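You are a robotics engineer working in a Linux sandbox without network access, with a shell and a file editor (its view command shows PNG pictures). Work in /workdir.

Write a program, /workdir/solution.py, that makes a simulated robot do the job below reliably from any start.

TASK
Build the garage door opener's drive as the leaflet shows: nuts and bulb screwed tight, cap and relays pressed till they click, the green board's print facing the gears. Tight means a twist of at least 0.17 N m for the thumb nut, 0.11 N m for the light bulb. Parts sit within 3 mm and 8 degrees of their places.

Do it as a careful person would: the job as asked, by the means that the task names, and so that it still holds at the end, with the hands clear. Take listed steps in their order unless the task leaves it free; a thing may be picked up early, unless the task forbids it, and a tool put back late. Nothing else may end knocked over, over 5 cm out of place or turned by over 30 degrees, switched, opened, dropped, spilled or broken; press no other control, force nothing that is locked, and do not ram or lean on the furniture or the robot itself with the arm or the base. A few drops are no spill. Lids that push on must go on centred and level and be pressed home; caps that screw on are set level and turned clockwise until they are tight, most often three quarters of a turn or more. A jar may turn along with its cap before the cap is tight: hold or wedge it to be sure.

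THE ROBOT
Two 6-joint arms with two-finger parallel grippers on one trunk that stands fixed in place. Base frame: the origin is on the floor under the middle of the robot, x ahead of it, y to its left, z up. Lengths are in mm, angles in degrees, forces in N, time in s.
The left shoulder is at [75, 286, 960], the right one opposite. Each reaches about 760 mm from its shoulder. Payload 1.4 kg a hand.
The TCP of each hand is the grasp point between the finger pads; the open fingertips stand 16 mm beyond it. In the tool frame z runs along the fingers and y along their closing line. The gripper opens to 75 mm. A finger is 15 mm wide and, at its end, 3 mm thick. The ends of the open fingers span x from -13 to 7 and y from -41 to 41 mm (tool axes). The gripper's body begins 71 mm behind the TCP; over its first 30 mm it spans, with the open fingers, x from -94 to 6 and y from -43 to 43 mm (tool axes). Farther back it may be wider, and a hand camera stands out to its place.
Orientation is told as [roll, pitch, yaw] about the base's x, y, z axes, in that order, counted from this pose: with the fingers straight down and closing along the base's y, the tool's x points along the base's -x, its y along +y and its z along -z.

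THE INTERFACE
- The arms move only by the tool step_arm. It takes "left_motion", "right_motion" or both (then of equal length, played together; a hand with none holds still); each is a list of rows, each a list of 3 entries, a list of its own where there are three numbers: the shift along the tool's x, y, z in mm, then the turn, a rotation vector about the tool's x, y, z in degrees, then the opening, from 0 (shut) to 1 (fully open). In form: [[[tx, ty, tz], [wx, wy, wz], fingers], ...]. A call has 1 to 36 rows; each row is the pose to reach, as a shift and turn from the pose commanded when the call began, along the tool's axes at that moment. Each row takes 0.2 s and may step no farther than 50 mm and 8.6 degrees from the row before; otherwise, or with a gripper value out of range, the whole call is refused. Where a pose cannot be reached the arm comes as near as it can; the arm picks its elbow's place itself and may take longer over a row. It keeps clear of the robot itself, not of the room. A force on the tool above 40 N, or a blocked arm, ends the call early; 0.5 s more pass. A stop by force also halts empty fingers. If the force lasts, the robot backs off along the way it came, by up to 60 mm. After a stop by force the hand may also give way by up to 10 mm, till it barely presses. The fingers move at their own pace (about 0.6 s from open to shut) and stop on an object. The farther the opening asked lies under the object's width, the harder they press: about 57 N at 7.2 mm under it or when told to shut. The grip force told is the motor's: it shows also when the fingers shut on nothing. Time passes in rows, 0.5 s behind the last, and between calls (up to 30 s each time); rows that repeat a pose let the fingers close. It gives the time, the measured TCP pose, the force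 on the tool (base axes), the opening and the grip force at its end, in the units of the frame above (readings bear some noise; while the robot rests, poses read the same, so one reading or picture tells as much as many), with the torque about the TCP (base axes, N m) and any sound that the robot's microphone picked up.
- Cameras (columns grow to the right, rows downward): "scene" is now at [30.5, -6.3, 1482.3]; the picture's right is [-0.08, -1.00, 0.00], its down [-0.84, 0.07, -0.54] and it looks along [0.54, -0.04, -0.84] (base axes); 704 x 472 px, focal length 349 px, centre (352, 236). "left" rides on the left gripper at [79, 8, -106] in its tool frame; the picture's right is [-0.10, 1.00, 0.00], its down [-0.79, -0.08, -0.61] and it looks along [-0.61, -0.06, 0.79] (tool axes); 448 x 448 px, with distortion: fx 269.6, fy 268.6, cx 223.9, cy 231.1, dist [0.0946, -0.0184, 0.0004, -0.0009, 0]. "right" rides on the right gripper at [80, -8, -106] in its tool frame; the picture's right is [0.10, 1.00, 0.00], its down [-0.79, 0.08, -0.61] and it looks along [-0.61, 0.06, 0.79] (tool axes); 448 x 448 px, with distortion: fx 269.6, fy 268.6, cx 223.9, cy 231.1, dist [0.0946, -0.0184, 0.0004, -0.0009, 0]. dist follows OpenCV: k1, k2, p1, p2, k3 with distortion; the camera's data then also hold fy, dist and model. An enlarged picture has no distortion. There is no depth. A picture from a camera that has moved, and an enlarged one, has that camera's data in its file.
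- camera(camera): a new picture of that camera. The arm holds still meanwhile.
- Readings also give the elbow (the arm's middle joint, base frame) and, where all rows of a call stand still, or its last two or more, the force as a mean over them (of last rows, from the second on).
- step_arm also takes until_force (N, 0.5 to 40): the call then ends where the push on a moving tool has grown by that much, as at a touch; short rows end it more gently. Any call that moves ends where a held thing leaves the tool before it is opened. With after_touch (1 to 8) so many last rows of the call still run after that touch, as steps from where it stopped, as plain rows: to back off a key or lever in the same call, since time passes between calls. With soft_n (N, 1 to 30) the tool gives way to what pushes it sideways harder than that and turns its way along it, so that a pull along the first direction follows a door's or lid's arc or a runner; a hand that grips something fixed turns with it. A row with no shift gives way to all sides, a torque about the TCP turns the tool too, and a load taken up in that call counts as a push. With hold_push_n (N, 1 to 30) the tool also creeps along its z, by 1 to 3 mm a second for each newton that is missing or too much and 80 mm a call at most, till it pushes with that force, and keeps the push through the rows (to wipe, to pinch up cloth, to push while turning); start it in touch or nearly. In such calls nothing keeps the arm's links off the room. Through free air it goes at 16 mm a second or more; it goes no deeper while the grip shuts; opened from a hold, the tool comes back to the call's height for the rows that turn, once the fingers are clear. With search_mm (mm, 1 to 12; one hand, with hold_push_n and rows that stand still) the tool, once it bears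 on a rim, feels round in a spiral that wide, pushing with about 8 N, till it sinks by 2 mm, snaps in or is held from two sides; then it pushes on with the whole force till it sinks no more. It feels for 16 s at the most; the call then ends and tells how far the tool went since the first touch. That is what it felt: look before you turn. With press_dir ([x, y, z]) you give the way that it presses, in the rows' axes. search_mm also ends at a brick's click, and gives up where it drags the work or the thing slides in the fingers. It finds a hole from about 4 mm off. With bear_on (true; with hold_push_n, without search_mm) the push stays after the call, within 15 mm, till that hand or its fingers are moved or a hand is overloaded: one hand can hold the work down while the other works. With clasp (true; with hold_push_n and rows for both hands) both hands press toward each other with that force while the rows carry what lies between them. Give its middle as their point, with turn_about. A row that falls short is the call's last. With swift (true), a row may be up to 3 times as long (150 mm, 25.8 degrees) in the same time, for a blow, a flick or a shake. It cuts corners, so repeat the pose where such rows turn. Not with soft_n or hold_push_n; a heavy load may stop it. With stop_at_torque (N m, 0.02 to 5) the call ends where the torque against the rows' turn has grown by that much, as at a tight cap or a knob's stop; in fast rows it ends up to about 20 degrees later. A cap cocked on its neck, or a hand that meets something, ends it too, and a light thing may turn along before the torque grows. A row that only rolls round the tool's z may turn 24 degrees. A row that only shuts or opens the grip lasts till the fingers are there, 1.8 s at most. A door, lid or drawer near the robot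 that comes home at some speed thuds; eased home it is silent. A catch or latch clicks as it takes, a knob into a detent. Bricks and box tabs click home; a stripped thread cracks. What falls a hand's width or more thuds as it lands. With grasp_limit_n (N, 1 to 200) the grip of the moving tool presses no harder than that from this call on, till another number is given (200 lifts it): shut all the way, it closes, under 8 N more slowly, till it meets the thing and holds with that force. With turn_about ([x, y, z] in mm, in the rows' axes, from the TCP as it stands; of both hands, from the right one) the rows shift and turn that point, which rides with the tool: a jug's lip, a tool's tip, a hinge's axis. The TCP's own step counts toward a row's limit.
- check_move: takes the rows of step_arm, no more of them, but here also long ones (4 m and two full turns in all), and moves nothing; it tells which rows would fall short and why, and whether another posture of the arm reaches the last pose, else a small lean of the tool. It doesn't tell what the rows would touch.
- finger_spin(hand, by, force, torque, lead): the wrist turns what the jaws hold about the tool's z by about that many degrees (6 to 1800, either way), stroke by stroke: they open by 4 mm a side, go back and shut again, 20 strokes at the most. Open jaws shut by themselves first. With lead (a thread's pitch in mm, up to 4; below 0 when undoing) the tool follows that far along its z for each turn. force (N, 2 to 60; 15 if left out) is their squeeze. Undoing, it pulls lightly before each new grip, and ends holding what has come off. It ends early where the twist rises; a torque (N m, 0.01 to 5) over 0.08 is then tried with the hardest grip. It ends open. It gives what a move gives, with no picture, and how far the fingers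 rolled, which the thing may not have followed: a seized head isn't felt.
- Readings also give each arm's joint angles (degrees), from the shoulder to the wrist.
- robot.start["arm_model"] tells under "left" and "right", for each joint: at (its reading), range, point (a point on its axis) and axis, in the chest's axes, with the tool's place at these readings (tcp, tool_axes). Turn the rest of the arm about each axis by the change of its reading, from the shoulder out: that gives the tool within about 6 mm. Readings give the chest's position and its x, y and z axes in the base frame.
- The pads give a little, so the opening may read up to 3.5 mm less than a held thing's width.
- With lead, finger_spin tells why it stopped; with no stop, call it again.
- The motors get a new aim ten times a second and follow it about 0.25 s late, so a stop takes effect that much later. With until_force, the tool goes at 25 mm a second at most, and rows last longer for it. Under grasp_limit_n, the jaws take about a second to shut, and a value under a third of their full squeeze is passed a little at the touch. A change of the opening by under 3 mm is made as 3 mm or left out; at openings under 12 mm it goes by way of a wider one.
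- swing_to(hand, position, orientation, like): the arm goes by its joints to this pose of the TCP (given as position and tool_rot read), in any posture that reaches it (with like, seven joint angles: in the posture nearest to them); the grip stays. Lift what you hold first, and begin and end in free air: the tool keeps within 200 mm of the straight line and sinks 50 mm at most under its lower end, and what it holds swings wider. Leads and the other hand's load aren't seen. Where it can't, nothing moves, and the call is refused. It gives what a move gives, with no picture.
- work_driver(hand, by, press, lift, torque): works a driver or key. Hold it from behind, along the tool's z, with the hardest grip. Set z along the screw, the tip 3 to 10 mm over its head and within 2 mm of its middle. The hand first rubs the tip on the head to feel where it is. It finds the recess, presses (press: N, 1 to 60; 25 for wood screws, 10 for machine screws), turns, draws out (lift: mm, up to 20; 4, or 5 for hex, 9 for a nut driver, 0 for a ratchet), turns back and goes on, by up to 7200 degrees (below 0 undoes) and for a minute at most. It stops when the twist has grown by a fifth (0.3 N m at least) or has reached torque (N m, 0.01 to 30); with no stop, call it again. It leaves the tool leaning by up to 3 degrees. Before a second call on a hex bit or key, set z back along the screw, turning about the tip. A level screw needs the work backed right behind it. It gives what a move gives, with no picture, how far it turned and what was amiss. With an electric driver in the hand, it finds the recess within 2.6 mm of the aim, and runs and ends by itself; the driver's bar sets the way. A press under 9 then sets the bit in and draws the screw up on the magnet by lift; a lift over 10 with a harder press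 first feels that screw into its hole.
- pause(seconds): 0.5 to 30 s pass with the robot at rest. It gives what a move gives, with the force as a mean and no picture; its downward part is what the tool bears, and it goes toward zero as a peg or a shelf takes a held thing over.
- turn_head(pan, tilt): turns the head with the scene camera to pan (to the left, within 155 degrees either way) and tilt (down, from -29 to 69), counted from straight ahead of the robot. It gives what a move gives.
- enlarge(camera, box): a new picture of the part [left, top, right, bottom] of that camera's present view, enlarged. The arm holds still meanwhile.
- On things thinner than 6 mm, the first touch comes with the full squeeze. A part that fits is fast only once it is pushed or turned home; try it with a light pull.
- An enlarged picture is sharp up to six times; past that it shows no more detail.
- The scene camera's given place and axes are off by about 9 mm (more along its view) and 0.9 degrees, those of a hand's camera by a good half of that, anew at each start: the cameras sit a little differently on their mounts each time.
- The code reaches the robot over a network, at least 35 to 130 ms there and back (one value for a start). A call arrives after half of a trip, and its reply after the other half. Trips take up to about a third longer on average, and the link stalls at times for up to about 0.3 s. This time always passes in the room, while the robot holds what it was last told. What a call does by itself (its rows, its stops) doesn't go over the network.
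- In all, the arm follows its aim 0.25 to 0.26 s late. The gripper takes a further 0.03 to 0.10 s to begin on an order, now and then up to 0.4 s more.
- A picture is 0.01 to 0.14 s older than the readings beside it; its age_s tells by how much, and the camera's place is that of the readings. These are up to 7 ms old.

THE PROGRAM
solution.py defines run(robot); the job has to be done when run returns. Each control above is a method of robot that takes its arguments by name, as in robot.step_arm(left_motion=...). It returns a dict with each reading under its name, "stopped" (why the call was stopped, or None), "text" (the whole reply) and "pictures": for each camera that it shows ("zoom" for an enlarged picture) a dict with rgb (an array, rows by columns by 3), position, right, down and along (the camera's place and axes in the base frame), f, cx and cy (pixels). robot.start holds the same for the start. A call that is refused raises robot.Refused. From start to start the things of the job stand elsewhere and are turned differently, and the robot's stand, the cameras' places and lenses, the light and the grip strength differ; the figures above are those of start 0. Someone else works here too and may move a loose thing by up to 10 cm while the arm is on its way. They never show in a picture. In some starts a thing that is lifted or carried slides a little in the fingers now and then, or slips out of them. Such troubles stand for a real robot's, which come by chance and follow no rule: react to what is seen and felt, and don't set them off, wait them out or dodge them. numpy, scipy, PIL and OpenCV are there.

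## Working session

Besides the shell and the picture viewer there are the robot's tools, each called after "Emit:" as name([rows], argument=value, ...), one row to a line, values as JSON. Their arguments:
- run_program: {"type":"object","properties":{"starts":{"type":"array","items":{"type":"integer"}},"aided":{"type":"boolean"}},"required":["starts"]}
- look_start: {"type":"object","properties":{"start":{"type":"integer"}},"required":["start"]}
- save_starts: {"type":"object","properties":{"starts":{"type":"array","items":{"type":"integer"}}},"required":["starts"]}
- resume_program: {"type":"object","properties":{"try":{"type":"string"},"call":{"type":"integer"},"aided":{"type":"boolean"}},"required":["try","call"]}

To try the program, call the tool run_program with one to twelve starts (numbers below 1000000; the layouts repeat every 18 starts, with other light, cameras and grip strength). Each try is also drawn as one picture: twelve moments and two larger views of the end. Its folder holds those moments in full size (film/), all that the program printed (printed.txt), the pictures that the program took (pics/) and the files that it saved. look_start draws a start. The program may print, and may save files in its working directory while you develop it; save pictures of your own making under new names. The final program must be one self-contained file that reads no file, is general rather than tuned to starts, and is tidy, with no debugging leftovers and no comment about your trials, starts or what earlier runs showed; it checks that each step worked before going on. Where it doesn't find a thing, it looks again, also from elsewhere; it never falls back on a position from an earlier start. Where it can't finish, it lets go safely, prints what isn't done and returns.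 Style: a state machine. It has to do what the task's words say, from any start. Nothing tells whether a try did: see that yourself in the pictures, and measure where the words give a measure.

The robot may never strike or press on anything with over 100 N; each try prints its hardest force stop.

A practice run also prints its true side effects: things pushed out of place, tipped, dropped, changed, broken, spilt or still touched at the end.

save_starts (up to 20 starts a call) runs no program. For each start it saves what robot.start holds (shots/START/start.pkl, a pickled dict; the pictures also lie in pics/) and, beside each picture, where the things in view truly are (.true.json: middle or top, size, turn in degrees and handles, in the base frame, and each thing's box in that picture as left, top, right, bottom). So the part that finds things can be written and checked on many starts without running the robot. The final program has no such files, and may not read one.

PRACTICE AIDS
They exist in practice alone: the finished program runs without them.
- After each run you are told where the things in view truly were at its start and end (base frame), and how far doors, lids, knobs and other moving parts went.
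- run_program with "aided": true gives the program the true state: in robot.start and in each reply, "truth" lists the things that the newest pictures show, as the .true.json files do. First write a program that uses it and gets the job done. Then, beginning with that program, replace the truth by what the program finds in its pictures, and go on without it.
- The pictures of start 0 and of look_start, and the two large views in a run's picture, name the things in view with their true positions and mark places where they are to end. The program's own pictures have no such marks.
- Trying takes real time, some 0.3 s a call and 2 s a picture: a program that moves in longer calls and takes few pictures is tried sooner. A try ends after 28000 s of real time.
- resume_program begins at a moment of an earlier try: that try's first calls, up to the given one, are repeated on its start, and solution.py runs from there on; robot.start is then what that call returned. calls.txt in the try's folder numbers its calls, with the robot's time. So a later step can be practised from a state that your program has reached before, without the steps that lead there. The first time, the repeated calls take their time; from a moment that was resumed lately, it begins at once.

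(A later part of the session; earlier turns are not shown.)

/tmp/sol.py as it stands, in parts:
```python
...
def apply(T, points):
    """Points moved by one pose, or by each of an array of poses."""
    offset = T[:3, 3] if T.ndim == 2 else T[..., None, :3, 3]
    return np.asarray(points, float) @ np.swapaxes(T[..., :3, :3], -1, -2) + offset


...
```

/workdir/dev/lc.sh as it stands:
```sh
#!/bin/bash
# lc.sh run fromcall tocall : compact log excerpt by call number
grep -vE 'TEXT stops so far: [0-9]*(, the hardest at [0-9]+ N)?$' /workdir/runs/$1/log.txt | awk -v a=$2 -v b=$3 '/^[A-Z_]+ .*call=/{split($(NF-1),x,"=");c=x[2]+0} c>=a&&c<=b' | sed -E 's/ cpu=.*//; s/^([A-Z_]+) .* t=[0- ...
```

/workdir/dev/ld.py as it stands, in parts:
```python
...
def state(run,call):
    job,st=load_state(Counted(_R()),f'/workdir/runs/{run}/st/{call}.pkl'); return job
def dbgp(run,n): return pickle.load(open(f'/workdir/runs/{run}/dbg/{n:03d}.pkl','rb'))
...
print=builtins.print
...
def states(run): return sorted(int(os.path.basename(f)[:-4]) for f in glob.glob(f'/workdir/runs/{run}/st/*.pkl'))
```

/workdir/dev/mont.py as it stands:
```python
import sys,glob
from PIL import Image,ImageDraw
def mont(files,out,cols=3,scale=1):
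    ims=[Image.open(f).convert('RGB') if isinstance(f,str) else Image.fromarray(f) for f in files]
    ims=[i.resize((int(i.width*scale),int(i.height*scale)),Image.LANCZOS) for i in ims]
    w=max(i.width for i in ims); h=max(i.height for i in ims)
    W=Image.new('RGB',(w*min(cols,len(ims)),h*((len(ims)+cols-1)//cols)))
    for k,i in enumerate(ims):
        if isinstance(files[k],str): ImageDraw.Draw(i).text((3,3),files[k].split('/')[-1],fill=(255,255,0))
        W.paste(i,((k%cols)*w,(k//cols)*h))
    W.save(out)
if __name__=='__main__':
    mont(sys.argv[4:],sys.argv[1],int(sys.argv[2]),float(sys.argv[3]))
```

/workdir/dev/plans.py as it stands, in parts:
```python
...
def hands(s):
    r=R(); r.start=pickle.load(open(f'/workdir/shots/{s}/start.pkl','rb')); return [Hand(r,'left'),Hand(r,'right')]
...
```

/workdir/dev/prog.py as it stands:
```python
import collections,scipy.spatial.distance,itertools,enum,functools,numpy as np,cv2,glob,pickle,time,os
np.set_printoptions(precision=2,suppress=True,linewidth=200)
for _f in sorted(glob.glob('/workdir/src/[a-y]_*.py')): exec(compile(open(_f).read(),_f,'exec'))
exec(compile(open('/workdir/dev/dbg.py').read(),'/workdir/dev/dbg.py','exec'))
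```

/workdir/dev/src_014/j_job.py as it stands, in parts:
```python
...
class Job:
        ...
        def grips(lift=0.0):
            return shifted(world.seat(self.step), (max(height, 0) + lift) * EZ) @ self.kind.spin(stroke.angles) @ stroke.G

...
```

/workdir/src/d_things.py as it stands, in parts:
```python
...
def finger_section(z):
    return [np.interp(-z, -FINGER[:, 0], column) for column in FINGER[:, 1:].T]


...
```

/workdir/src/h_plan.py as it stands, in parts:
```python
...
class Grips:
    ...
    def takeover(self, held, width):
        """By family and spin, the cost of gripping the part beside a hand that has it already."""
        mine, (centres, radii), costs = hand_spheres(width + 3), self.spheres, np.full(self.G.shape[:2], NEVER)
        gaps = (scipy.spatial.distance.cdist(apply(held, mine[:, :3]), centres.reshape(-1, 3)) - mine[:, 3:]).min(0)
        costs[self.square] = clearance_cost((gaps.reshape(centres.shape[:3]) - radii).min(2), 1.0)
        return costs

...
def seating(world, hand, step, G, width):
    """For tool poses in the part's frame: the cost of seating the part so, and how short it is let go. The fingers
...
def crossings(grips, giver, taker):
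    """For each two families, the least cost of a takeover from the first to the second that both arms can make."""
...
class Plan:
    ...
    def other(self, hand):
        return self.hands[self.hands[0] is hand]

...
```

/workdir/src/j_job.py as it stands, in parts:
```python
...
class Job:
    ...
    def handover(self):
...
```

```bash
cd /workdir/dev; export OMP_NUM_THREADS=1; awk '/^[A-Z_]+ .*call=/{c=$1"@"substr($(NF-1),6)} /lag r/{n[c]++; if(!(c in o)){o[c]=++k; a[k]=c}} END{for(i=1;i<=k;i++) printf "%s:%d ",a[i],n[a[i]]; print ""}' ../runs/021_start36/log.txt; cat > /tmp/a.py <<'E'
from ld import *
run='021_start36'
for n in (71,73,75,77,90,92,94,96,98,101,103):
    d=dbgp(run,n); print(n,d['q'],d['tool'][:3,3])
for c in states(run):
    if 200<c<900:
        j=state(run,c); h=j.hands[1]; print(c,j.step.name,'sag',h.sag,'aim-q',None if h.aim is None else h.aim-h.q,'q',h.q.round())
E
PYTHONPATH=$PYTHONPATH:. python /tmp/a.py; ./lc.sh 021_start36 296 333 | tail -1 | cut -c600-2000
```

```text
INSERT@296:5 APPROACH@359:1 GRASP@367:1 CARRY@376:1 INSERT@379:5 RECOVER@413:1 CARRY@416:1 INSERT@420:7 RECOVER@480:1 SET_DOWN@481:3 LOCATE@486:1 STUDY@491:1 APPROACH@494:2 GRASP@500:1 RECOVER@507:1 STUDY@525:1 APPROACH@528:1 GRASP@534:1 LOCATE@543:1 STUDY@552:1 APPROACH@555:1 GRASP@561:1 RECOVER@567:1 APPROACH@585:1 CARRY@620:1 INSERT@623:3 APPROACH@701:1 GRASP@707:1 INSERT@718:2 APPROACH@905:1 CARRY@919:1 SCREW@933:1 SCREW@992:2 GRASP@1102:1 RELEASE@1117:1 APPROACH@1130:1 GRASP@1136:1 GRASP@1478:1 
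71 [-24.14  33.41 100.15  -0.32 121.84  17.72] [521.03  -9.21 874.8 ]
73 [-24.32  35.67 100.81  -7.51 122.86  17.59] [534.36   0.42 867.4 ]
75 [-24.62  36.56 101.45  -7.82 121.81  17.02] [530.92  -1.61 856.85]
77 [-24.88  34.87 104.36  -9.6  120.16  16.24] [527.32  -4.4  855.58]
90 [-30.6   53.63  52.61  45.7  109.66  21.22] [542.56  29.29 880.49]
92 [-30.9   52.71  58.45  36.89 109.95  20.97] [550.82  36.37 868.62]
94 [-30.74  53.48  57.39  36.98 110.23  21.05] [553.96  37.47 867.57]
96 [-30.67  52.19  59.92  35.06 109.86  21.16] [552.23  37.68 868.39]
98 [-30.64  55.14  58.22  37.29 109.3   20.96] [547.65  33.32 845.81]
101 [-30.6   55.15  50.53  49.05 108.93  21.44] [537.35  25.41 873.33]
103 [-30.74  53.35  57.01  38.21 110.07  21.23] [551.23  35.88 868.4 ]
203 first spacer sag [0. 0. 0. 0. 0. 0.] aim-q [ 0.01 -0.15  0.1   0.11  0.11  0.05] q [ 60.   3. 108.  70.  92.  15.]
204 first spacer sag [0. 0. 0. 0. 0. 0.] aim-q [ 0.01 -0.15  0.1   0.11  0.11  0.05] q [ 60.   3. 108.  70.  92.  15.]
223 first spacer sag [0. 0. 0. 0. 0. 0.] aim-q [ 0.01 -0.15  0.1   0.11  0.11  0.05] q [ 60.   3. 108.  70.  92.  15.]
240 second spacer sag [0. 0. 0. 0. 0. 0.] aim-q [ 0.01 -0.15  0.1   0.11  0.11  0.05] q [ 60.   3. 108.  70.  92.  15.]
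241 second spacer sag [0. 0. 0. 0. 0. 0.] aim-q [ 0.01 -0.15  0.1   0.11  0.11  0.05] q [ 60.   3. 108.  70.  92.  15.]
259 second spacer sag [0. 0. 0. 0. 0. 0.] aim-q [ 0.01 -0.15  0.1   0.11  0.11  0.05] q [ 60.   3. 108.  70.  92.  15.]
276 plate sag [0. 0. 0. 0. 0. 0.] aim-q [ 0.01 -0.15  0.1   0.11  0.11  0.05] q [ 60.   3. 108.  70.  92.  15.]
292 plate sag [ 0.04  0.02 -0.06  0.01  0.02  0.  ] aim-q [-0.25  0.4   0.42 -0.64 -0.38 -0.56] q [-23.   2. 114.  25. 137.  35.]
293 plate sag [ 0.04  0.02 -0.06  0.01  0.02  0.  ] aim-q [-0.25  0.4   0.42 -0.64 -0.38 -0.56] q [-23.   2. 114.  25. 137.  35.]
375 plate sag [ 0.05  0.09  0.03  0.59 -0.3  -0.02] aim-q [-0.16 -1.53 -0.8  -0.27 -0.06  0.16] q [-26.  48.  65.  32. 123.  12.]
376 plate sag [ 0.05  0.09  0.03  0.59 -0.3  -0.02] aim-q [-0.16 -1.53 -0.8  -0.27 -0.06  0.16] q [-26.  48.  65.  32. 123.  12.]
415 plate sag [ 0.08  0.29  0.67  1.   -0.46  0.03] aim-q [-0.12 -1.25 -0.54 -0.64  0.41 -0.15] q [-31.  53.  54.  46. 109.  21.]
416 plate sag [ 0.08  0.29  0.67  1.   -0.46  0.03] aim-q [-0.12 -1.25 -0.54 -0.64  0.41 -0.15] q [-31.  53.  54.  46. 109.  21.]
619 plate sag [ 0.03  0.07  0.11  0.03 -0.3  -0.05] aim-q [ 0.16 -1.24 -0.76 -0.19 -0.48  0.59] q [-26.  29. 116.   4.  53. -26.]
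620 plate sag [ 0.03  0.07  0.11  0.03 -0.3  -0.05] aim-q [ 0.16 -1.24 -0.76 -0.19 -0.48  0.59] q [-26.  29. 116.   4.  53. -26.]
661 plate sag [ 0.05  0.52  0.26  0.79 -0.61  0.04] aim-q [ 0.02 -0.98 -0.25  0.35 -0.    0.04] q [-29.  47.  71.  28. 114.  21.]
679 upper bushing sag [ 0.05  0.52  0.26  0.79 -0.61  0.04] aim-q [ 0.22 -0.47  0.24  0.47 -0.23 -0.4 ] q [ 60.   5. 105.  71.  90.  15.]
680 upper bushing sag [ 0.05  0.52  0.26  0.79 -0.61  0.04] aim-q [ 0.22 -0.47  0.24  0.47 -0.23 -0.4 ] q [ 60.   5. 105.  71.  90.  15.]
694 upper bushing sag [ 0.05  0.52  0.26  0.79 -0.61  0.04] aim-q [ 0.22 -0.47  0.24  0.47 -0.23 -0.4 ] q [ 60.   5. 105.  71.  90.  15.]
714 first thumb nut sag [ 0.08  0.34  0.16  0.54 -0.36  0.05] aim-q [-0.18 -0.84  0.16 -0.05 -0.19 -0.25] q [  1.  26. 113.   9. 114.  24.]
715 first thumb nut sag [ 0.08  0.34  0.16  0.54 -0.36  0.05] aim-q [-0.18 -0.84  0.16 -0.05 -0.19 -0.25] q [  1.  26. 113.   9. 114.  24.]
736 first thumb nut sag [ 0.13  0.15  0.22 -0.04 -0.15  0.08] aim-q [-0.12 -1.23  0.07 -0.02 -0.21 -0.1 ] q [-35.  57.  51.  34. 100.   5.]
797 first thumb nut sag [ 0.13  0.15  0.22 -0.04 -0.15  0.08] aim-q [ 0.26 -0.59  0.56  0.05 -0.1   0.28] q [ 60.   4. 105.  70.  91.  15.]
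858 first thumb nut sag [ 0.13  0.15  0.22 -0.04 -0.15  0.08] aim-q [ 0.26 -0.59  0.56  0.05 -0.1   0.28] q [ 60.   4. 105.  70.  91.  15.]
898 first thumb nut sag [ 0.13  0.15  0.22 -0.04 -0.15  0.08] aim-q [ 0.26 -0.59  0.56  0.05 -0.1   0.28] q [ 60.   4. 105.  70.  91.  15.]
```

```bash
cd /workdir/dev; export OMP_NUM_THREADS=1; python mont.py /tmp/m.png 4 0.8 ../runs/021_start36/dbg/{071,073,075,079,090,092,094,119}.jpg; cat > /tmp/a.py <<'E'
from ld import *
for s in (38,39,40,41,42,43,44):
    run=f'021_start{s}'; S=states(run); A=[]
    for c in S[::4]:
        j=state(run,c); A.append([h.sag for h in j.hands])
    A=np.array(A); print(s,'L',A[:,0].mean(0),abs(A[:,0]).max(0),'R',A[:,1].mean(0),abs(A[:,1]).max(0))
E
PYTHONPATH=$PYTHONPATH:. python /tmp/a.py
```

```text
38 L [ 0.09  0.13 -0.33  0.09 -0.04 -0.03] [0.27 0.31 0.65 0.32 0.15 0.13] R [-0.04 -0.11 -0.07 -0.04  0.   -0.05] [0.13 0.57 0.38 0.34 0.2  0.23]
39 L [-0.   -0.08  0.11 -0.14  0.03 -0.01] [0.07 0.25 0.37 0.24 0.23 0.11] R [ 0.01  0.   -0.11 -0.01  0.03  0.02] [0.06 0.28 0.6  0.32 0.17 0.2 ]
40 L [ 0.02 -0.12  0.1  -0.05  0.02 -0.01] [0.12 0.24 0.36 0.27 0.09 0.1 ] R [ 0.02 -0.06  0.05 -0.13 -0.01 -0.07] [0.11 0.38 0.67 0.66 0.21 0.28]
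41 L [ 0.07 -0.09  0.13 -0.16  0.03 -0.05] [0.12 0.23 0.27 0.37 0.22 0.18] R [ 0.01 -0.01  0.08 -0.05 -0.09 -0.  ] [0.13 0.16 0.36 0.28 0.51 0.18]
42 L [-0.04 -0.11 -0.06  0.01 -0.05 -0.05] [0.13 0.24 0.35 0.38 0.16 0.19] R [ 0.01 -0.    0.07 -0.13 -0.02 -0.02] [0.06 0.12 0.41 0.49 0.17 0.06]
43 L [ 0.01 -0.03 -0.04 -0.19 -0.04 -0.04] [0.16 0.21 0.48 0.37 0.17 0.13] R [-0.03 -0.   -0.01 -0.16 -0.01 -0.  ] [0.11 0.24 0.34 0.61 0.14 0.17]
44 L [-0.03 -0.   -0.08 -0.17  0.01  0.04] [0.1  0.24 0.36 0.45 0.25 0.22] R [-0.08 -0.02  0.02 -0.06 -0.02 -0.02] [0.25 0.17 0.37 0.36 0.16 0.09]
```

View /tmp/m.png

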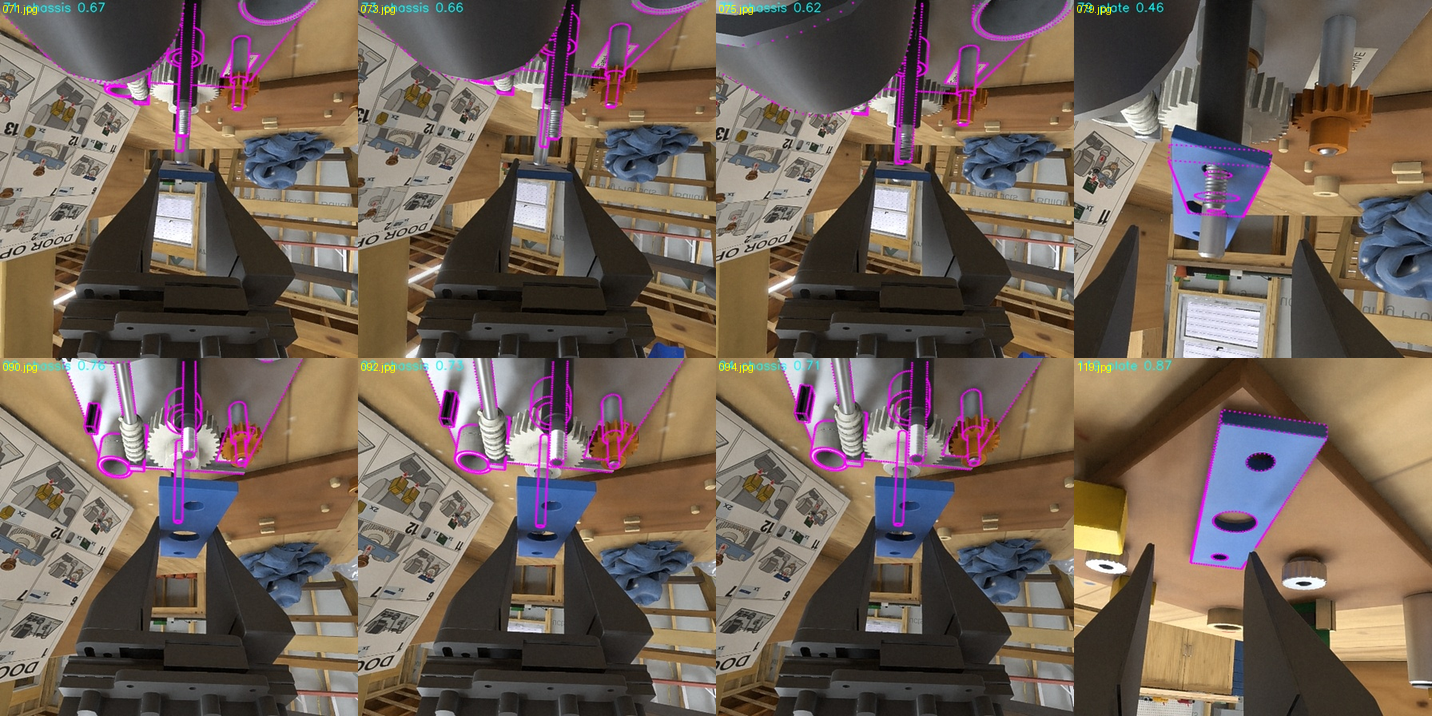

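```bash
cd /workdir; grep -n "chassis_from_near" src/*.py; grep -n "DOUBT =" src/e_arm.py; cd dev; ./lc.sh 021_start39 795 872 | cut -c1-600; ./lc.sh 021_start38 55 70 | cut -c1-500;  ./lc.sh 021_start38 935 956 | cut -c1-500
```

```text
src/g_hand.py:4:def chassis_from_near(view, X, doubt, others):
src/g_hand.py:253:            match = chassis_from_near(view, chassis, doubt, others)
78:    DOUBT = np.r_[1.5, 1.5, 1.5, 3, 3, 3, 25, 20, 25, 1.5, 1.5, 4, 4, 4, 1, 1, 1]

NEXT@796 
LOCATE@796 | chassis 0.74 646.80 [-0.02 0.33 -0.00 -0.00 -0.00 0.06] 
STUDY@800 | #158 sight r 0.79 205 [-4.0 0.7 0.6] turn 1.00 | label [0.8 1.6 1.9 2.1] [1.5 1.2] | mark -0.70 -0.80 
APPROACH@803 | #159 sight r 0.79 204 [-0.6 -2.4 0.7] turn 0.30 | pick right 21.68 lean 120 width 26 40 seat 1000.00 tilt 73.20 [499.7 -171.8 752.9] | #160 sight r 0.79 204 [0.01 0.01 -0.33] turn 0.10 
GRASP@809 | reached [-0.5 0.6 1.5] | closed 25.00 26 [-0.7 0.6 1.3] 
INSPECT@815 | #161 sight r 0.71 167 [0.1 0.1 1.1] turn 0.30 | label [0.8 0.8 0.9 1.2] [0.8 1.1] | mark -0.91 -0.80 | seat cost 1011.85 0.00 held [19.2 -0.2 -4.7] [-0.86 0.00 0.51] 
HANDOVER@816 | #162 sight r 0.56 170 [0.04 -0.25 -0.13] turn 0.60 | label [0.8 0.8 0.9 1.0] [0.50 0.88] | mark -0.91 -0.80 | #163 sight l 0.70 119 [-1.5 2.4 -0.5] turn 0.30 | #164 sight l 0.75 112 [-0.48 -0.35 -0.09] turn 0.10 | lag l [-1.0 -0.6 0.1 0.6 -1.3 -0.2] | reached [-1.0 -0.2 -0.5] | !! first relay: the fingers did not close on the part 
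RECOVER@829 
INSPECT@833 | #165 sight r 0.57 170 [0.03 0.02 -0.02] turn 0.20 | label [0.7 0.8 0.8 1.1] [0.68 0.87] | mark -0.91 -0.80 | seat cost 1011.88 0.00 held [19.4 -0.2 -4.8] [-0.86 -0.01 0.51] 
HANDOVER@834 | #166 sight r 0.60 170 [-0.07 0.09 0.03] turn 0.40 | label [0.82 0.86 0.86 0.89] [0.8 1.2] | mark -0.91 -0.80 | #167 sight l 0.72 116 [-0.53 0.71 0.53] turn 0.30 | #168 sight l 0.70 101 [-0.49 0.65 -0.31] turn 0.20 | lag l [-1.1 -0.8 -0.0 1.1 -0.9 -0.2] | reached [0.2 -1.1 -1.2] | !! first relay: the fingers did not close on the part 
RECOVER@847 
INSPECT@852 | #169 sight r 0.58 170 [0.07 -0.07 -0.04] turn 0.40 | label [0.6 0.8 1.0 1.2] [0.6 1.1] | mark -0.91 -0.80 | seat cost 1011.87 0.00 held [19.4 -0.2 -4.8] [-0.86 -0.01 0.51] 
HANDOVER@853 | #170 sight r 0.59 169 [-0.18 0.14 0.09] turn 1.00 | label [0.67 0.88 0.93 0.95] [0.81 0.88] | mark -0.91 -0.80 | #171 sight l 0.71 115 [-0.72 0.89 0.32] turn 0.70 | #172 sight l 0.71 98 [-0.26 0.39 -0.08] turn 0.30 | lag l [-1.2 -0.7 -0.1 1.0 -0.8 -0.2] | reached [-1.3 -0.3 -1.7] | !! first relay: the fingers did not close on the part 
RECOVER@866 
SET_DOWN@870 | !! first relay: the part has been put down to be taken anew 

STUDY@55 | #9 sight l 0.89 208 [-0.01 -0.08 0.17] turn 0.40 
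APPROACH@58 | #10 sight l 0.81 211 [-0.66 0.60 0.85] turn 0.20 | pick left 12.89 lean 30 width 26 40 seat 12.42 tilt 0.50 [489.3 250.3 760.6] | #11 sight l 0.81 218 [0.4 -2.2 -0.3] turn 0.10 
GRASP@64 | reached [0.2 -0.3 -1.1] | closed 24.20 26 [0.54 0.15 -0.23] | TEXT stopped in row 6 (left hand): the held thing left the tool | !! lower bushing: the left arm was stopped: stopped in row 6 (left hand): the held thing left the tool 
RECOVER@68 
LOCATE@68 | chassis 0.78 1093.40 [-0.01 0.09 0.00 0.00 -0.00 0.00] | found bushing [1.3 0.0] [484.2 256.0 751.6] 

NEXT@936 
LOCATE@936 | chassis 0.74 652.10 [0.02 0.09 -0.00 -0.00 -0.00 -0.02] 
STUDY@940 | #198 sight r 0.73 204 [-2.2 2.7 1.5] turn 0.20 | label [3.6 5.8 12.3 16.1] [0.62 0.65] | mark 0.71 1.00 
APPROACH@943 | #199 sight r 0.78 184 [0.18 0.62 0.72] turn 1.10 | pick right 25.13 lean -40 width 26 32 seat 2.31 tilt 91.26 [563.6 -379.2 761.4] | #200 sight r 0.74 181 [-0.57 -0.79 -0.28] turn 1.20 
GRASP@950 | lag r [-0.0 -1.4 -0.6 -0.9 -1.3 -0.0] | reached [-13.3 3.8 -3.1] | !! first relay: the fingers did not close on the part 
RECOVER@956 
```

```bash
cd /workdir/dev; python mont.py /tmp/m.png 4 0.8 ../runs/021_start39/dbg/{162,163,164,168}.jpg ../runs/021_start38/dbg/{198,199,200}.jpg ../runs/021_start36/dbg/122.jpg; ls ../runs/021_start39/film; sed -n 816,830p ../runs/021_start39/calls.txt | tr '\n' ';'
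```

```text
00_0s.png
01_53s.png
02_104s.png
03_176s.png
04_279s.png
05_429s.png
06_675s.png
07_831s.png
08_1034s.png
09_1279s.png
10_1574s.png
11_1875s.png
816 1404.1 s enlarge;817 1409.5 s step_arm;818 1409.6 s enlarge;819 1410.8 s step_arm;820 1415.0 s step_arm;821 1415.1 s enlarge;822 1416.1 s step_arm;823 1417.7 s step_arm;824 1417.8 s enlarge;825 1418.8 s step_arm;826 1420.6 s step_arm;827 1421.4 s step_arm;828 1422.2 s step_arm;829 1423.2 s step_arm;830 1424.4 s step_arm;
```

View /tmp/m.png

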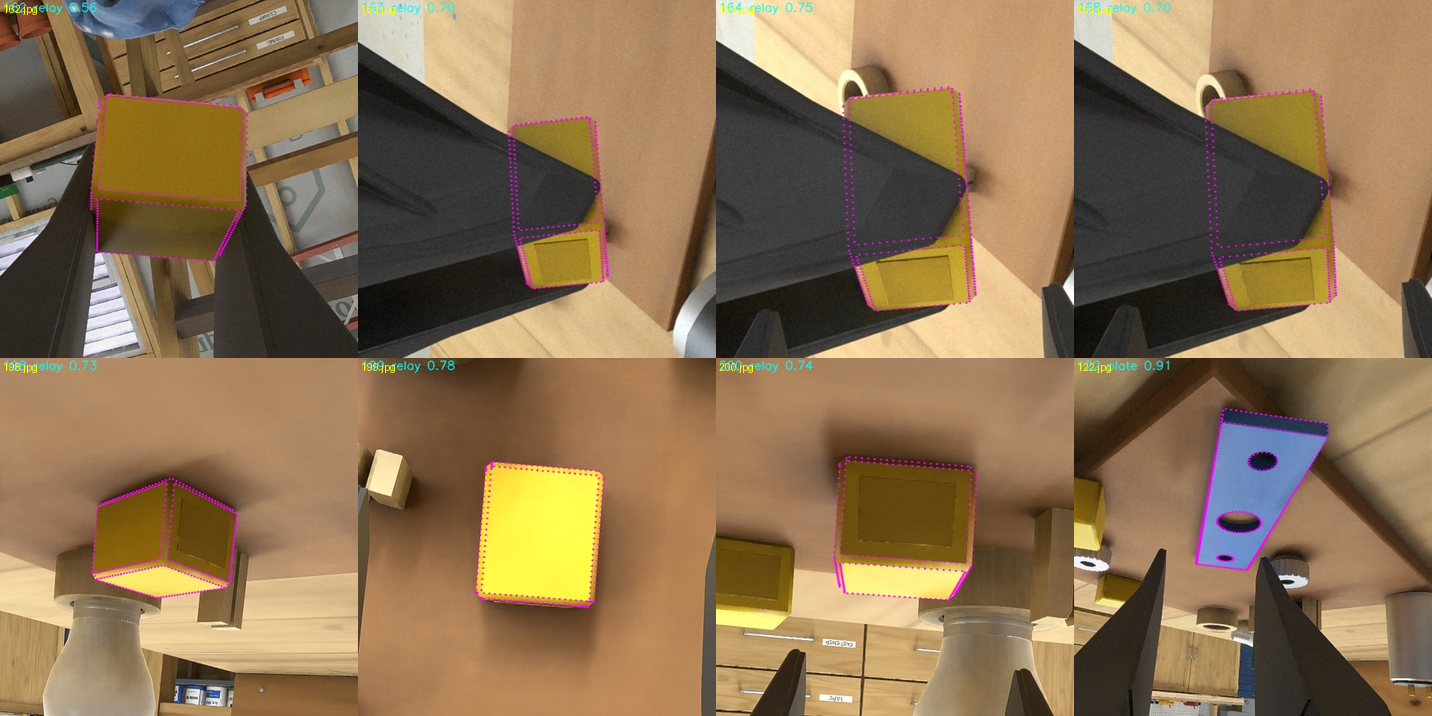

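```bash
cd /workdir/dev; cat > ist.py <<'E'
import glob,re,sys,collections,numpy as np
D=collections.defaultdict(list); V=collections.defaultdict(list)
for pat in sys.argv[1:]:
  for f in sorted(glob.glob(f'/workdir/runs/{pat}/log.txt')):
    if '021_start45' in f: continue
    n=collections.Counter(); s=collections.Counter(); step=''
    for l in open(f):
        if l[0]!=' ': step=' '.join(l.split(' t=')[0].split()[1:]).replace('first ','1').replace('second ','2')
        elif l.startswith('   aligned'): n[step]+=1
        elif re.match('   lowered [1-9]',l): s[step]+=1
        elif l.startswith('   verify'): V[step.lstrip('12')].append(float(l.split()[1]))
    for k in n: D[k.lstrip('12')].append(f'{n[k]}'+(f'/{s[k]}' if s[k] else ''))
for k in D: print(f'{k:14}',' '.join(D[k]),'| V',np.percentile(V[k],(0,10,50)).round(2))
E
python ist.py '021_*' '017_*'
```

```text
lower bushing  1 1 1 1/2 1 1 1 2/2 2/6 1/1 1 14/12 1 1/1 1 1/1 1/1 1 | V [0.67 0.71 0.8 ]
shaft          1 1 1 1 1 1 2 1 1 1 1 1 1 1 1 1 1 | V [0.75 0.76 0.81]
limit gear     1 1 1/1 1 2/3 2/1 1/1 1 1/3 1 1/2 1/3 1/1 1/1 1/1 1 1 | V [0.64 0.67 0.71]
drive gear     1 1 1 1 1 1 1 1 1 1/2 1 1 1 1 1 1 2 | V [0.5  0.51 0.55]
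spacer         1 1/1 1/1 1 1/1 1/1 1/1 1 1 1/2 1 1 1 1/1 1 1 1 1/1 1 1 1 1/1 1 1 1 1 1 1 1 1/1 1/1 1/2 1/1 1/1 | V [0.84 0.85 0.88]
plate          18/12 1 1 1 1 1 1/4 1 1 1 1 1 1 1 1 4 1/1 | V [0.46 0.83 0.9 ]
upper bushing  1 4/9 2/4 3/3 1 6/12 1/2 2/4 4/9 1 1 2/6 1/3 1/3 1 1 | V [0.69 0.76 0.84]
thumb nut      2 1 1 2/3 1/1 1 1/1 2 1 1 1 1/1 1 1 1 1 1 1 1/1 1 1 1 1 1/1 1 1 1 1 | V [0.53 0.58 0.64]
sprocket       1 1 1 1 1 1 2 1/1 1 1 1 1 1 2/3 1 | V [0.51 0.56 0.62]
cap            1/1 1/3 1/1 1/1 1/1 1/1 1 1 2/1 1 1/1 1/1 1/1 1/1 1 | V [0.8  0.81 0.83]
board          1 1 1 1 1 1 1 1 1 1 1 1 1 1/3 1 2 1 | V [0.56 0.61 0.64]
capacitor      1 1/1 1 1 1 1/1 1/1 1 1/1 1 1 1 1 1 2 2 1 1 | V [0.61 0.63 0.71]
relay          1 2/3 1 1/3 1 1 1/2 1 3/6 1 2/3 1/2 3/6 1 1/2 3/6 2/5 2 3/6 1 1 1 2/4 1 1 1 1 1/1 1/1 3/3 1 1 2/3 1 1/1 1 | V [0.53 0.62 0.71]
bulb           1 1 1 1 1/1 1 1 1 1 1 1 1 1 1 1 1 1 2 | V [0.57 0.62 0.67]
```

```bash
cd /workdir/dev; export OMP_NUM_THREADS=1; cat > hoc.py <<'E'
from ld import *
import re
def dense(gap):
    P=[]
    for side in (-1,1):
        for z in np.r_[16:-20:-1.,-20:-66:-2.]:
            back,inner,outer=finger_section(z)
            for x in np.linspace(back,FINGER_FRONT,int((FINGER_FRONT-back)/1.5)+2):
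                for y in (inner,outer): P.append((x,side*(gap/2+y),z))
            for y in np.linspace(inner,outer,int((outer-inner)/1.5)+2):
                for x in (back,FINGER_FRONT): P.append((x,side*(gap/2+y),z))
    return np.array(P)
from scipy.spatial import cKDTree
for run in sys.argv[1:]:
    L=open(f'/workdir/runs/{run}/log.txt').read().split('\n')
    for i,l in enumerate(L):
        if not l.startswith('HANDOVER'): continue
        c=int(l.split('call=')[1].split()[0]); prev=max(s for s in states(run) if s<=c)
        j=i+1
        while L[j].startswith(' '): j+=1
        bad=[x for x in L[i:j] if '!!' in x or 'lag' in x]
        job=state(run,prev); h=job.hand; h.held.X=h.held.X
        job.plan.__dict__['worth']=job.plan.seating if min(job.plan.seating[job.plan.other(h)])<NEVER else job.plan.worth
        o=job.plan.handover(h,inv(h.held.X),job.width)
        if o.cost>=NEVER: print(run,c,job.step.name,'chain',bad[-1:]); continue
        t=cKDTree(apply(inv(h.held.X),dense(job.width)))
        print(run,c,job.step.name,'cost %.1f'%o.cost,'sph %.1f'%job.plan.grips.takeover(inv(h.held.X),job.width)[o.family].min(),'exact',[round(float(t.query(apply(o.G,dense(o.width+k)))[0].min()),1) for k in (0,9,14)],[b.strip()[:50] for b in bad])
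E
time python hoc.py 021_start{36,38,39,40,41,42,43,44} 2>&1 | cut -c1-200
```

```text
021_start36 277 plate cost 11.4 sph 0.0 exact [26.4, 26.4, 26.7] ['lag l [0.2 0.3 0.4 0.3 1.2 0.2]']
021_start36 1142 board chain []
021_start36 1158 board chain []
021_start36 1175 board chain []
021_start36 1192 board chain []
021_start36 1208 board chain []
021_start36 1223 board chain []
021_start36 1241 board chain []
021_start36 1280 board cost 27.7 sph 0.0 exact [23.8, 24.0, 24.0] []
021_start36 1367 first relay cost 1.2 sph 0.0 exact [6.3, 5.4, 4.9] []
021_start36 1415 second relay cost 1.3 sph 0.0 exact [6.0, 5.1, 4.6] []
021_start36 1486 bulb cost 1.8 sph 0.0 exact [4.5, 5.5, 6.0] []
021_start38 339 upper bushing cost 12.6 sph 0.0 exact [6.1, 7.8, 8.6] []
021_start38 825 cap cost 4.3 sph 0.0 exact [5.7, 8.5, 10.0] []
021_start38 980 first relay cost 2.3 sph 0.0 exact [7.9, 6.1, 5.1] []
021_start39 816 first relay cost 7.3 sph 5.0 exact [0.2, 0.1, 0.2] ['lag l [-1.0 -0.6 0.1 0.6 -1.3 -0.2]', '!! first relay: the fingers did not close on the p']
021_start39 834 first relay cost 6.4 sph 4.2 exact [0.6, 0.4, 0.1] ['lag l [-1.1 -0.8 -0.0 1.1 -0.9 -0.2]', '!! first relay: the fingers did not close on the p']
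021_start39 853 first relay cost 6.4 sph 4.2 exact [0.5, 0.3, 0.2] ['lag l [-1.2 -0.7 -0.1 1.0 -0.8 -0.2]', '!! first relay: the fingers did not close on the p']
021_start39 967 bulb cost 2.0 sph 0.0 exact [6.4, 7.0, 6.8] []
021_start40 756 board chain ['   lag r [0.3 -1.0 0.9 -0.8 0.0 -0.0]']
021_start40 773 board cost 30.3 sph 3.7 exact [2.1, 0.6, 0.4] ['lag r [-0.1 0.2 0.7 -1.1 -0.6 -0.5]', 'lag r [-0.1 -0.4 1.1 -1.1 -0.4 -0.5]']
021_start40 789 board cost 7.5 sph 0.0 exact [15.3, 15.5, 16.1] []
021_start40 876 first relay cost 1.2 sph 0.0 exact [6.9, 7.0, 7.1] []
021_start40 968 bulb cost 1.7 sph 0.0 exact [7.3, 7.5, 7.7] []
021_start41 289 plate cost 11.4 sph 0.0 exact [25.5, 25.6, 25.9] ['lag l [-0.1 -0.8 1.1 -0.8 0.3 -0.0]']
021_start42 867 capacitor cost 0.8 sph 0.0 exact [11.0, 11.1, 11.2] []
021_start42 919 first relay cost 2.6 sph 0.5 exact [4.8, 3.2, 2.3] []
021_start42 986 second relay cost 8.2 sph 1.8 exact [4.1, 4.2, 5.4] []
021_start42 1042 bulb chain []
021_start42 1059 bulb cost 2.8 sph 0.0 exact [6.6, 9.4, 10.9] []
021_start43 310 plate cost 14.5 sph 3.2 exact [25.5, 25.6, 25.9] ['lag r [-0.2 -1.1 0.9 -0.5 -0.3 -0.3]']
021_start43 880 first relay cost 1.7 sph 0.1 exact [5.9, 4.6, 3.9] ['lag r [0.0 -0.1 1.3 -1.1 -0.5 -0.1]']
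021_start43 954 second relay cost 2.3 sph 0.2 exact [6.0, 4.5, 3.7] ['lag r [-0.0 -0.2 1.2 -1.1 -0.4 -0.5]']
021_start44 777 capacitor cost 0.7 sph 0.0 exact [19.6, 19.1, 18.7] []
021_start44 868 second relay chain []
021_start44 884 second relay cost 2.0 sph 0.0 exact [10.4, 13.5, 15.4] ['lag l [-0.3 -1.1 1.2 -0.9 -0.3 0.1]']
real	0m28.453s
user	0m25.764s
sys	0m2.181s
```

```bash
cd /workdir/dev; ./lc.sh 021_start36 1125 1300 | sed -E 's/\| mark[^|]*//g; s/#[0-9]+ sight . ([0-9.]+) [0-9]+ \[[^]]*\] turn/S\1/g' | cut -c1-330
```

```text
STUDY@1127 | S0.64 0.10 
APPROACH@1130 | lag r [-0.1 -0.5 1.3 -1.2 0.2 -0.1] | S0.69 1.50 | pick right 41.02 lean 20 width 60.00 74.00 seat 1000.33 tilt 1.87 [589.5 -308.8 783.3] | S0.68 0.30 
GRASP@1136 | reached [0.19 0.57 0.57] | closed 58.70 60.00 [-0.58 0.56 0.55] | lag r [-0.2 -0.1 1.2 -0.9 0.1 -0.1] 
INSPECT@1141 | S0.66 0.10 | seat cost 1000.33 0.00 held [16.6 -0.1 53.3] [-0.34 0.00 -0.94] 
HANDOVER@1142 | S0.77 0.40 | S0.86 0.40 | S0.87 0.60 | reached [-1.0 0.4 0.6] | closed 58.90 60.00 [-1.2 0.4 0.5] 
INSPECT@1157 | S0.91 2.20 | seat cost 1010.52 0.00 held [-13.9 0.1 4.1] [0.95 0.00 0.31] 
HANDOVER@1158 | S0.93 2.50 | S0.74 0.60 | S0.76 0.90 | reached [-1.9 -0.7 -0.6] | closed 0.70 1.60 [-2.1 -0.7 -1.4] 
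INSPECT@1174 | S0.80 1.50 | seat cost 1009.79 0.00 held [-25.1 -0.1 53.7] [0.52 0.00 -0.86] 
HANDOVER@1175 | S0.81 0.30 | S0.92 0.30 | S0.95 0.20 | reached [-0.1 1.4 1.2] | closed 58.90 60.00 [-0.05 -0.17 0.71] 
INSPECT@1191 | S0.89 0.80 | seat cost 1010.97 0.00 held [-34.4 0.1 -4.4] [0.94 0.00 0.35] 
HANDOVER@1192 | S0.90 0.40 | S0.73 0.50 | S0.77 0.60 | reached [-1.1 -1.2 0.6] | closed 0.70 1.60 [-1.6 -1.3 0.6] 
INSPECT@1207 | S0.81 1.10 | seat cost 1009.78 0.00 held [-25.9 0.0 52.1] [0.51 0.00 -0.86] 
HANDOVER@1208 | S0.83 0.00 | S0.92 0.80 | S0.97 0.50 | reached [-1.1 -0.2 0.1] | closed 59.00 60.00 [-1.5 -0.6 1.0] 
INSPECT@1222 | S0.85 0.30 | seat cost 1010.95 0.00 held [-33.1 0.0 -4.2] [0.94 0.00 0.35] 
HANDOVER@1223 | S0.89 0.10 | S0.75 0.90 | S0.74 0.20 | reached [-0.15 0.33 -0.11] | closed 0.70 1.60 [0.66 0.24 0.57] 
INSPECT@1240 | S0.76 2.00 | seat cost 1009.65 0.00 held [-24.9 -0.3 51.9] [0.47 -0.00 -0.88] 
HANDOVER@1241 | S0.78 2.60 | S0.91 0.60 | S0.96 0.50 | reached [0.42 -0.11 0.76] | closed 58.90 60.00 [0.2 -0.1 1.3] 
INSPECT@1255 | S0.90 0.20 | seat cost 1010.96 0.00 held [-35.0 -0.0 -4.0] [0.94 0.01 0.35] 
SET_DOWN@1256 | !! board: the part has been put down to be taken anew 
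RECOVER@1261 
LOCATE@1261 | gone board 0.92 | chassis 0.78 711.20 [-0.13 0.28 -0.00 -0.00 -0.00 0.14] | found board [1.0 0.0] [494.8 245.7 764.9] 
STUDY@1266 | S0.56 0.40 
APPROACH@1269 | S0.95 0.70 | pick left 82.75 lean -90 width 64.00 70.00 seat 1014.07 tilt 94.42 [494.5 217.9 759.1] | S0.90 0.50 
GRASP@1275 | reached [-0.01 -0.09 -0.28] | closed 62.20 64.00 [-0.64 -0.12 -0.40] 
INSPECT@1279 | S0.85 10.50 | seat cost 1007.72 0.00 held [-12.8 2.5 11.7] [0.98 -0.18 0.01] 
HANDOVER@1280 | S0.89 0.20 | S0.85 0.60 | S0.85 0.30 | reached [-0.36 -0.87 0.37] | closed 0.60 1.60 [-0.39 0.06 0.46] 
INSPECT@1296 | S0.80 2.80 | seat cost 19.35 4.00 held [24.0 -0.2 51.9] [-0.68 0.00 -0.73] 
CARRY@1297 | #251 bearings r 0.73 424 [0.25 0.92 0.13] | chassis 0.78 711.20 [-0.12 0.28 -0.00 -0.00 -0.00 0.13] | #252 watch r 0.80 168 [0.6 0.5 -0.2 1.2 -1.0 -0.2] | S0.83 1.80 
```

```bash
cd /workdir/dev; export OMP_NUM_THREADS=1; cat > /tmp/a.py <<'E'
from ld import *
run='021_start36'; job=state(run,1141); p=job.plan; g=p.grips; t=time.time(); W=p.worth; print(time.time()-t, g.square.sum(), len(g.G))
def name(k): return f'[w{g.width[k]:.0f} lean{g.lean[k]} at{apply(g.G[k,0],GRIP_POINT).round()} y{g.G[k,0,:3,1].round()}]'
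for h in job.hands:
    print(h.side,'direct',[(name(k),round(p.seating[h][k],1)) for k in np.argsort(p.seating[h])[:4]])
cross={h:crossings(g,h,p.other(h)) for h in job.hands}
for c in (1141,1157,1174,1191):
    j=state(run,c); h=job.hands[j.hand.side=='right']; o=p.other(h); held=j.hand.held.X
    off=p.handover(h,inv(held),j.width); k=off.family; print(c,h.side,'->',name(k),'cost',round(off.cost,1),'worth',round(W[o][k],1))
    nx=np.argmin(cross[o][k]+W[h]); print('     next expected',name(nx),cross[o][k,nx].round(1),W[h][nx].round(1), 'actual from nominal',(lambda f:(name(f.family),round(f.cost,1)))(p.handover(o,off.G,off.width)))
    opt=g.takeover(inv(held),j.width)[:,0]+W[o]; print('     options',[(name(k),round(opt[k],1)) for k in np.argsort(opt)[:5]])
E
PYTHONPATH=$PYTHONPATH:. python /tmp/a.py | sed 's/np.float64//g'
```

```text
17.403309106826782 470 1518
left direct [('[w60 lean40 at[ 0.  0. 53.] y[-1.  0.  0.]]', (4.6)), ('[w60 lean40 at[ 0.  0. 47.] y[-1.  0.  0.]]', (7.1)), ('[w60 lean45 at[ 0.  0. 53.] y[-1.  0.  0.]]', (11.9)), ('[w64 lean40 at[ 0.  0. 53.] y[-1. -0.  0.]]', (14.6))]
right direct [('[w2 lean40 at[18.  0. 50.] y[-0. -1.  0.]]', (13.1)), ('[w2 lean35 at[18.  0. 50.] y[-0. -1.  0.]]', (13.7)), ('[w2 lean45 at[18.  0. 50.] y[-0. -1.  0.]]', (15.7)), ('[w2 lean40 at[ 0.  0. 50.] y[-0. -1.  0.]]', (19.6))]
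1141 right -> [w60 lean-110 at[ 0.  0. 15.] y[-1.  0.  0.]] cost 28.9 worth 28.7
     next expected [w2 lean35 at[18.  0. 50.] y[-0. -1.  0.]] 0.0 13.7 actual from nominal ('[w2 lean-30 at[ 0.  0. 50.] y[0. 1. 0.]]', (40.2))
     options [('[w60 lean180 at[ 0.  0. 15.] y[-1.  0.  0.]]', (28.1)), ('[w60 lean140 at[ 0.  0. 15.] y[-1.  0.  0.]]', (28.1)), ('[w60 lean170 at[ 0.  0. 15.] y[-1.  0.  0.]]', (28.1)), ('[w60 lean160 at[ 0.  0. 15.] y[-1.  0.  0.]]', (28.1)), ('[w60 lean130 at[ 0.  0. 15.] y[-1.  0.  0.]]', (28.1))]
1157 left -> [w2 lean-30 at[ 0.  0. 50.] y[0. 1. 0.]] cost 40.2 worth 40.1
     next expected [w60 lean170 at[ 0.  0. 36.] y[-1.  0.  0.]] 0.0 26.1 actual from nominal ('[w60 lean-110 at[ 0.  0. 36.] y[-1.  0.  0.]]', (26.0))
     options [('[w2 lean40 at[18.  0. 50.] y[-0. -1.  0.]]', (13.1)), ('[w2 lean35 at[18.  0. 50.] y[-0. -1.  0.]]', (13.7)), ('[w2 lean45 at[18.  0. 50.] y[-0. -1.  0.]]', (15.7)), ('[w2 lean40 at[ 0.  0. 50.] y[-0. -1.  0.]]', (19.6)), ('[w2 lean50 at[18.  0. 50.] y[-0. -1.  0.]]', (22.2))]
1174 right -> [w60 lean-110 at[ 0.  0. 36.] y[-1.  0.  0.]] cost 26.0 worth 26.1
     next expected [w2 lean40 at[18.  0. 50.] y[-0. -1.  0.]] 0.0 13.1 actual from nominal ('[w2 lean-30 at[ 0.  0. 50.] y[0. 1. 0.]]', (40.2))
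     options [('[w60 lean170 at[ 0.  0. 36.] y[-1.  0.  0.]]', (26.1)), ('[w60 lean180 at[ 0.  0. 36.] y[-1.  0.  0.]]', (26.1)), ('[w60 lean150 at[ 0.  0. 36.] y[-1.  0.  0.]]', (26.1)), ('[w60 lean160 at[ 0.  0. 36.] y[-1.  0.  0.]]', (26.1)), ('[w60 lean140 at[ 0.  0. 36.] y[-1.  0.  0.]]', (26.1))]
1191 left -> [w2 lean-30 at[ 0.  0. 50.] y[0. 1. 0.]] cost 40.3 worth 40.1
     next expected [w60 lean170 at[ 0.  0. 36.] y[-1.  0.  0.]] 0.0 26.1 actual from nominal ('[w60 lean-110 at[ 0.  0. 36.] y[-1.  0.  0.]]', (26.0))
     options [('[w2 lean40 at[18.  0. 50.] y[-0. -1.  0.]]', (13.2)), ('[w2 lean35 at[18.  0. 50.] y[-0. -1.  0.]]', (13.7)), ('[w2 lean45 at[18.  0. 50.] y[-0. -1.  0.]]', (15.8)), ('[w2 lean40 at[ 0.  0. 50.] y[-0. -1.  0.]]', (19.6)), ('[w2 lean50 at[18.  0. 50.] y[-0. -1.  0.]]', (22.4))]
```

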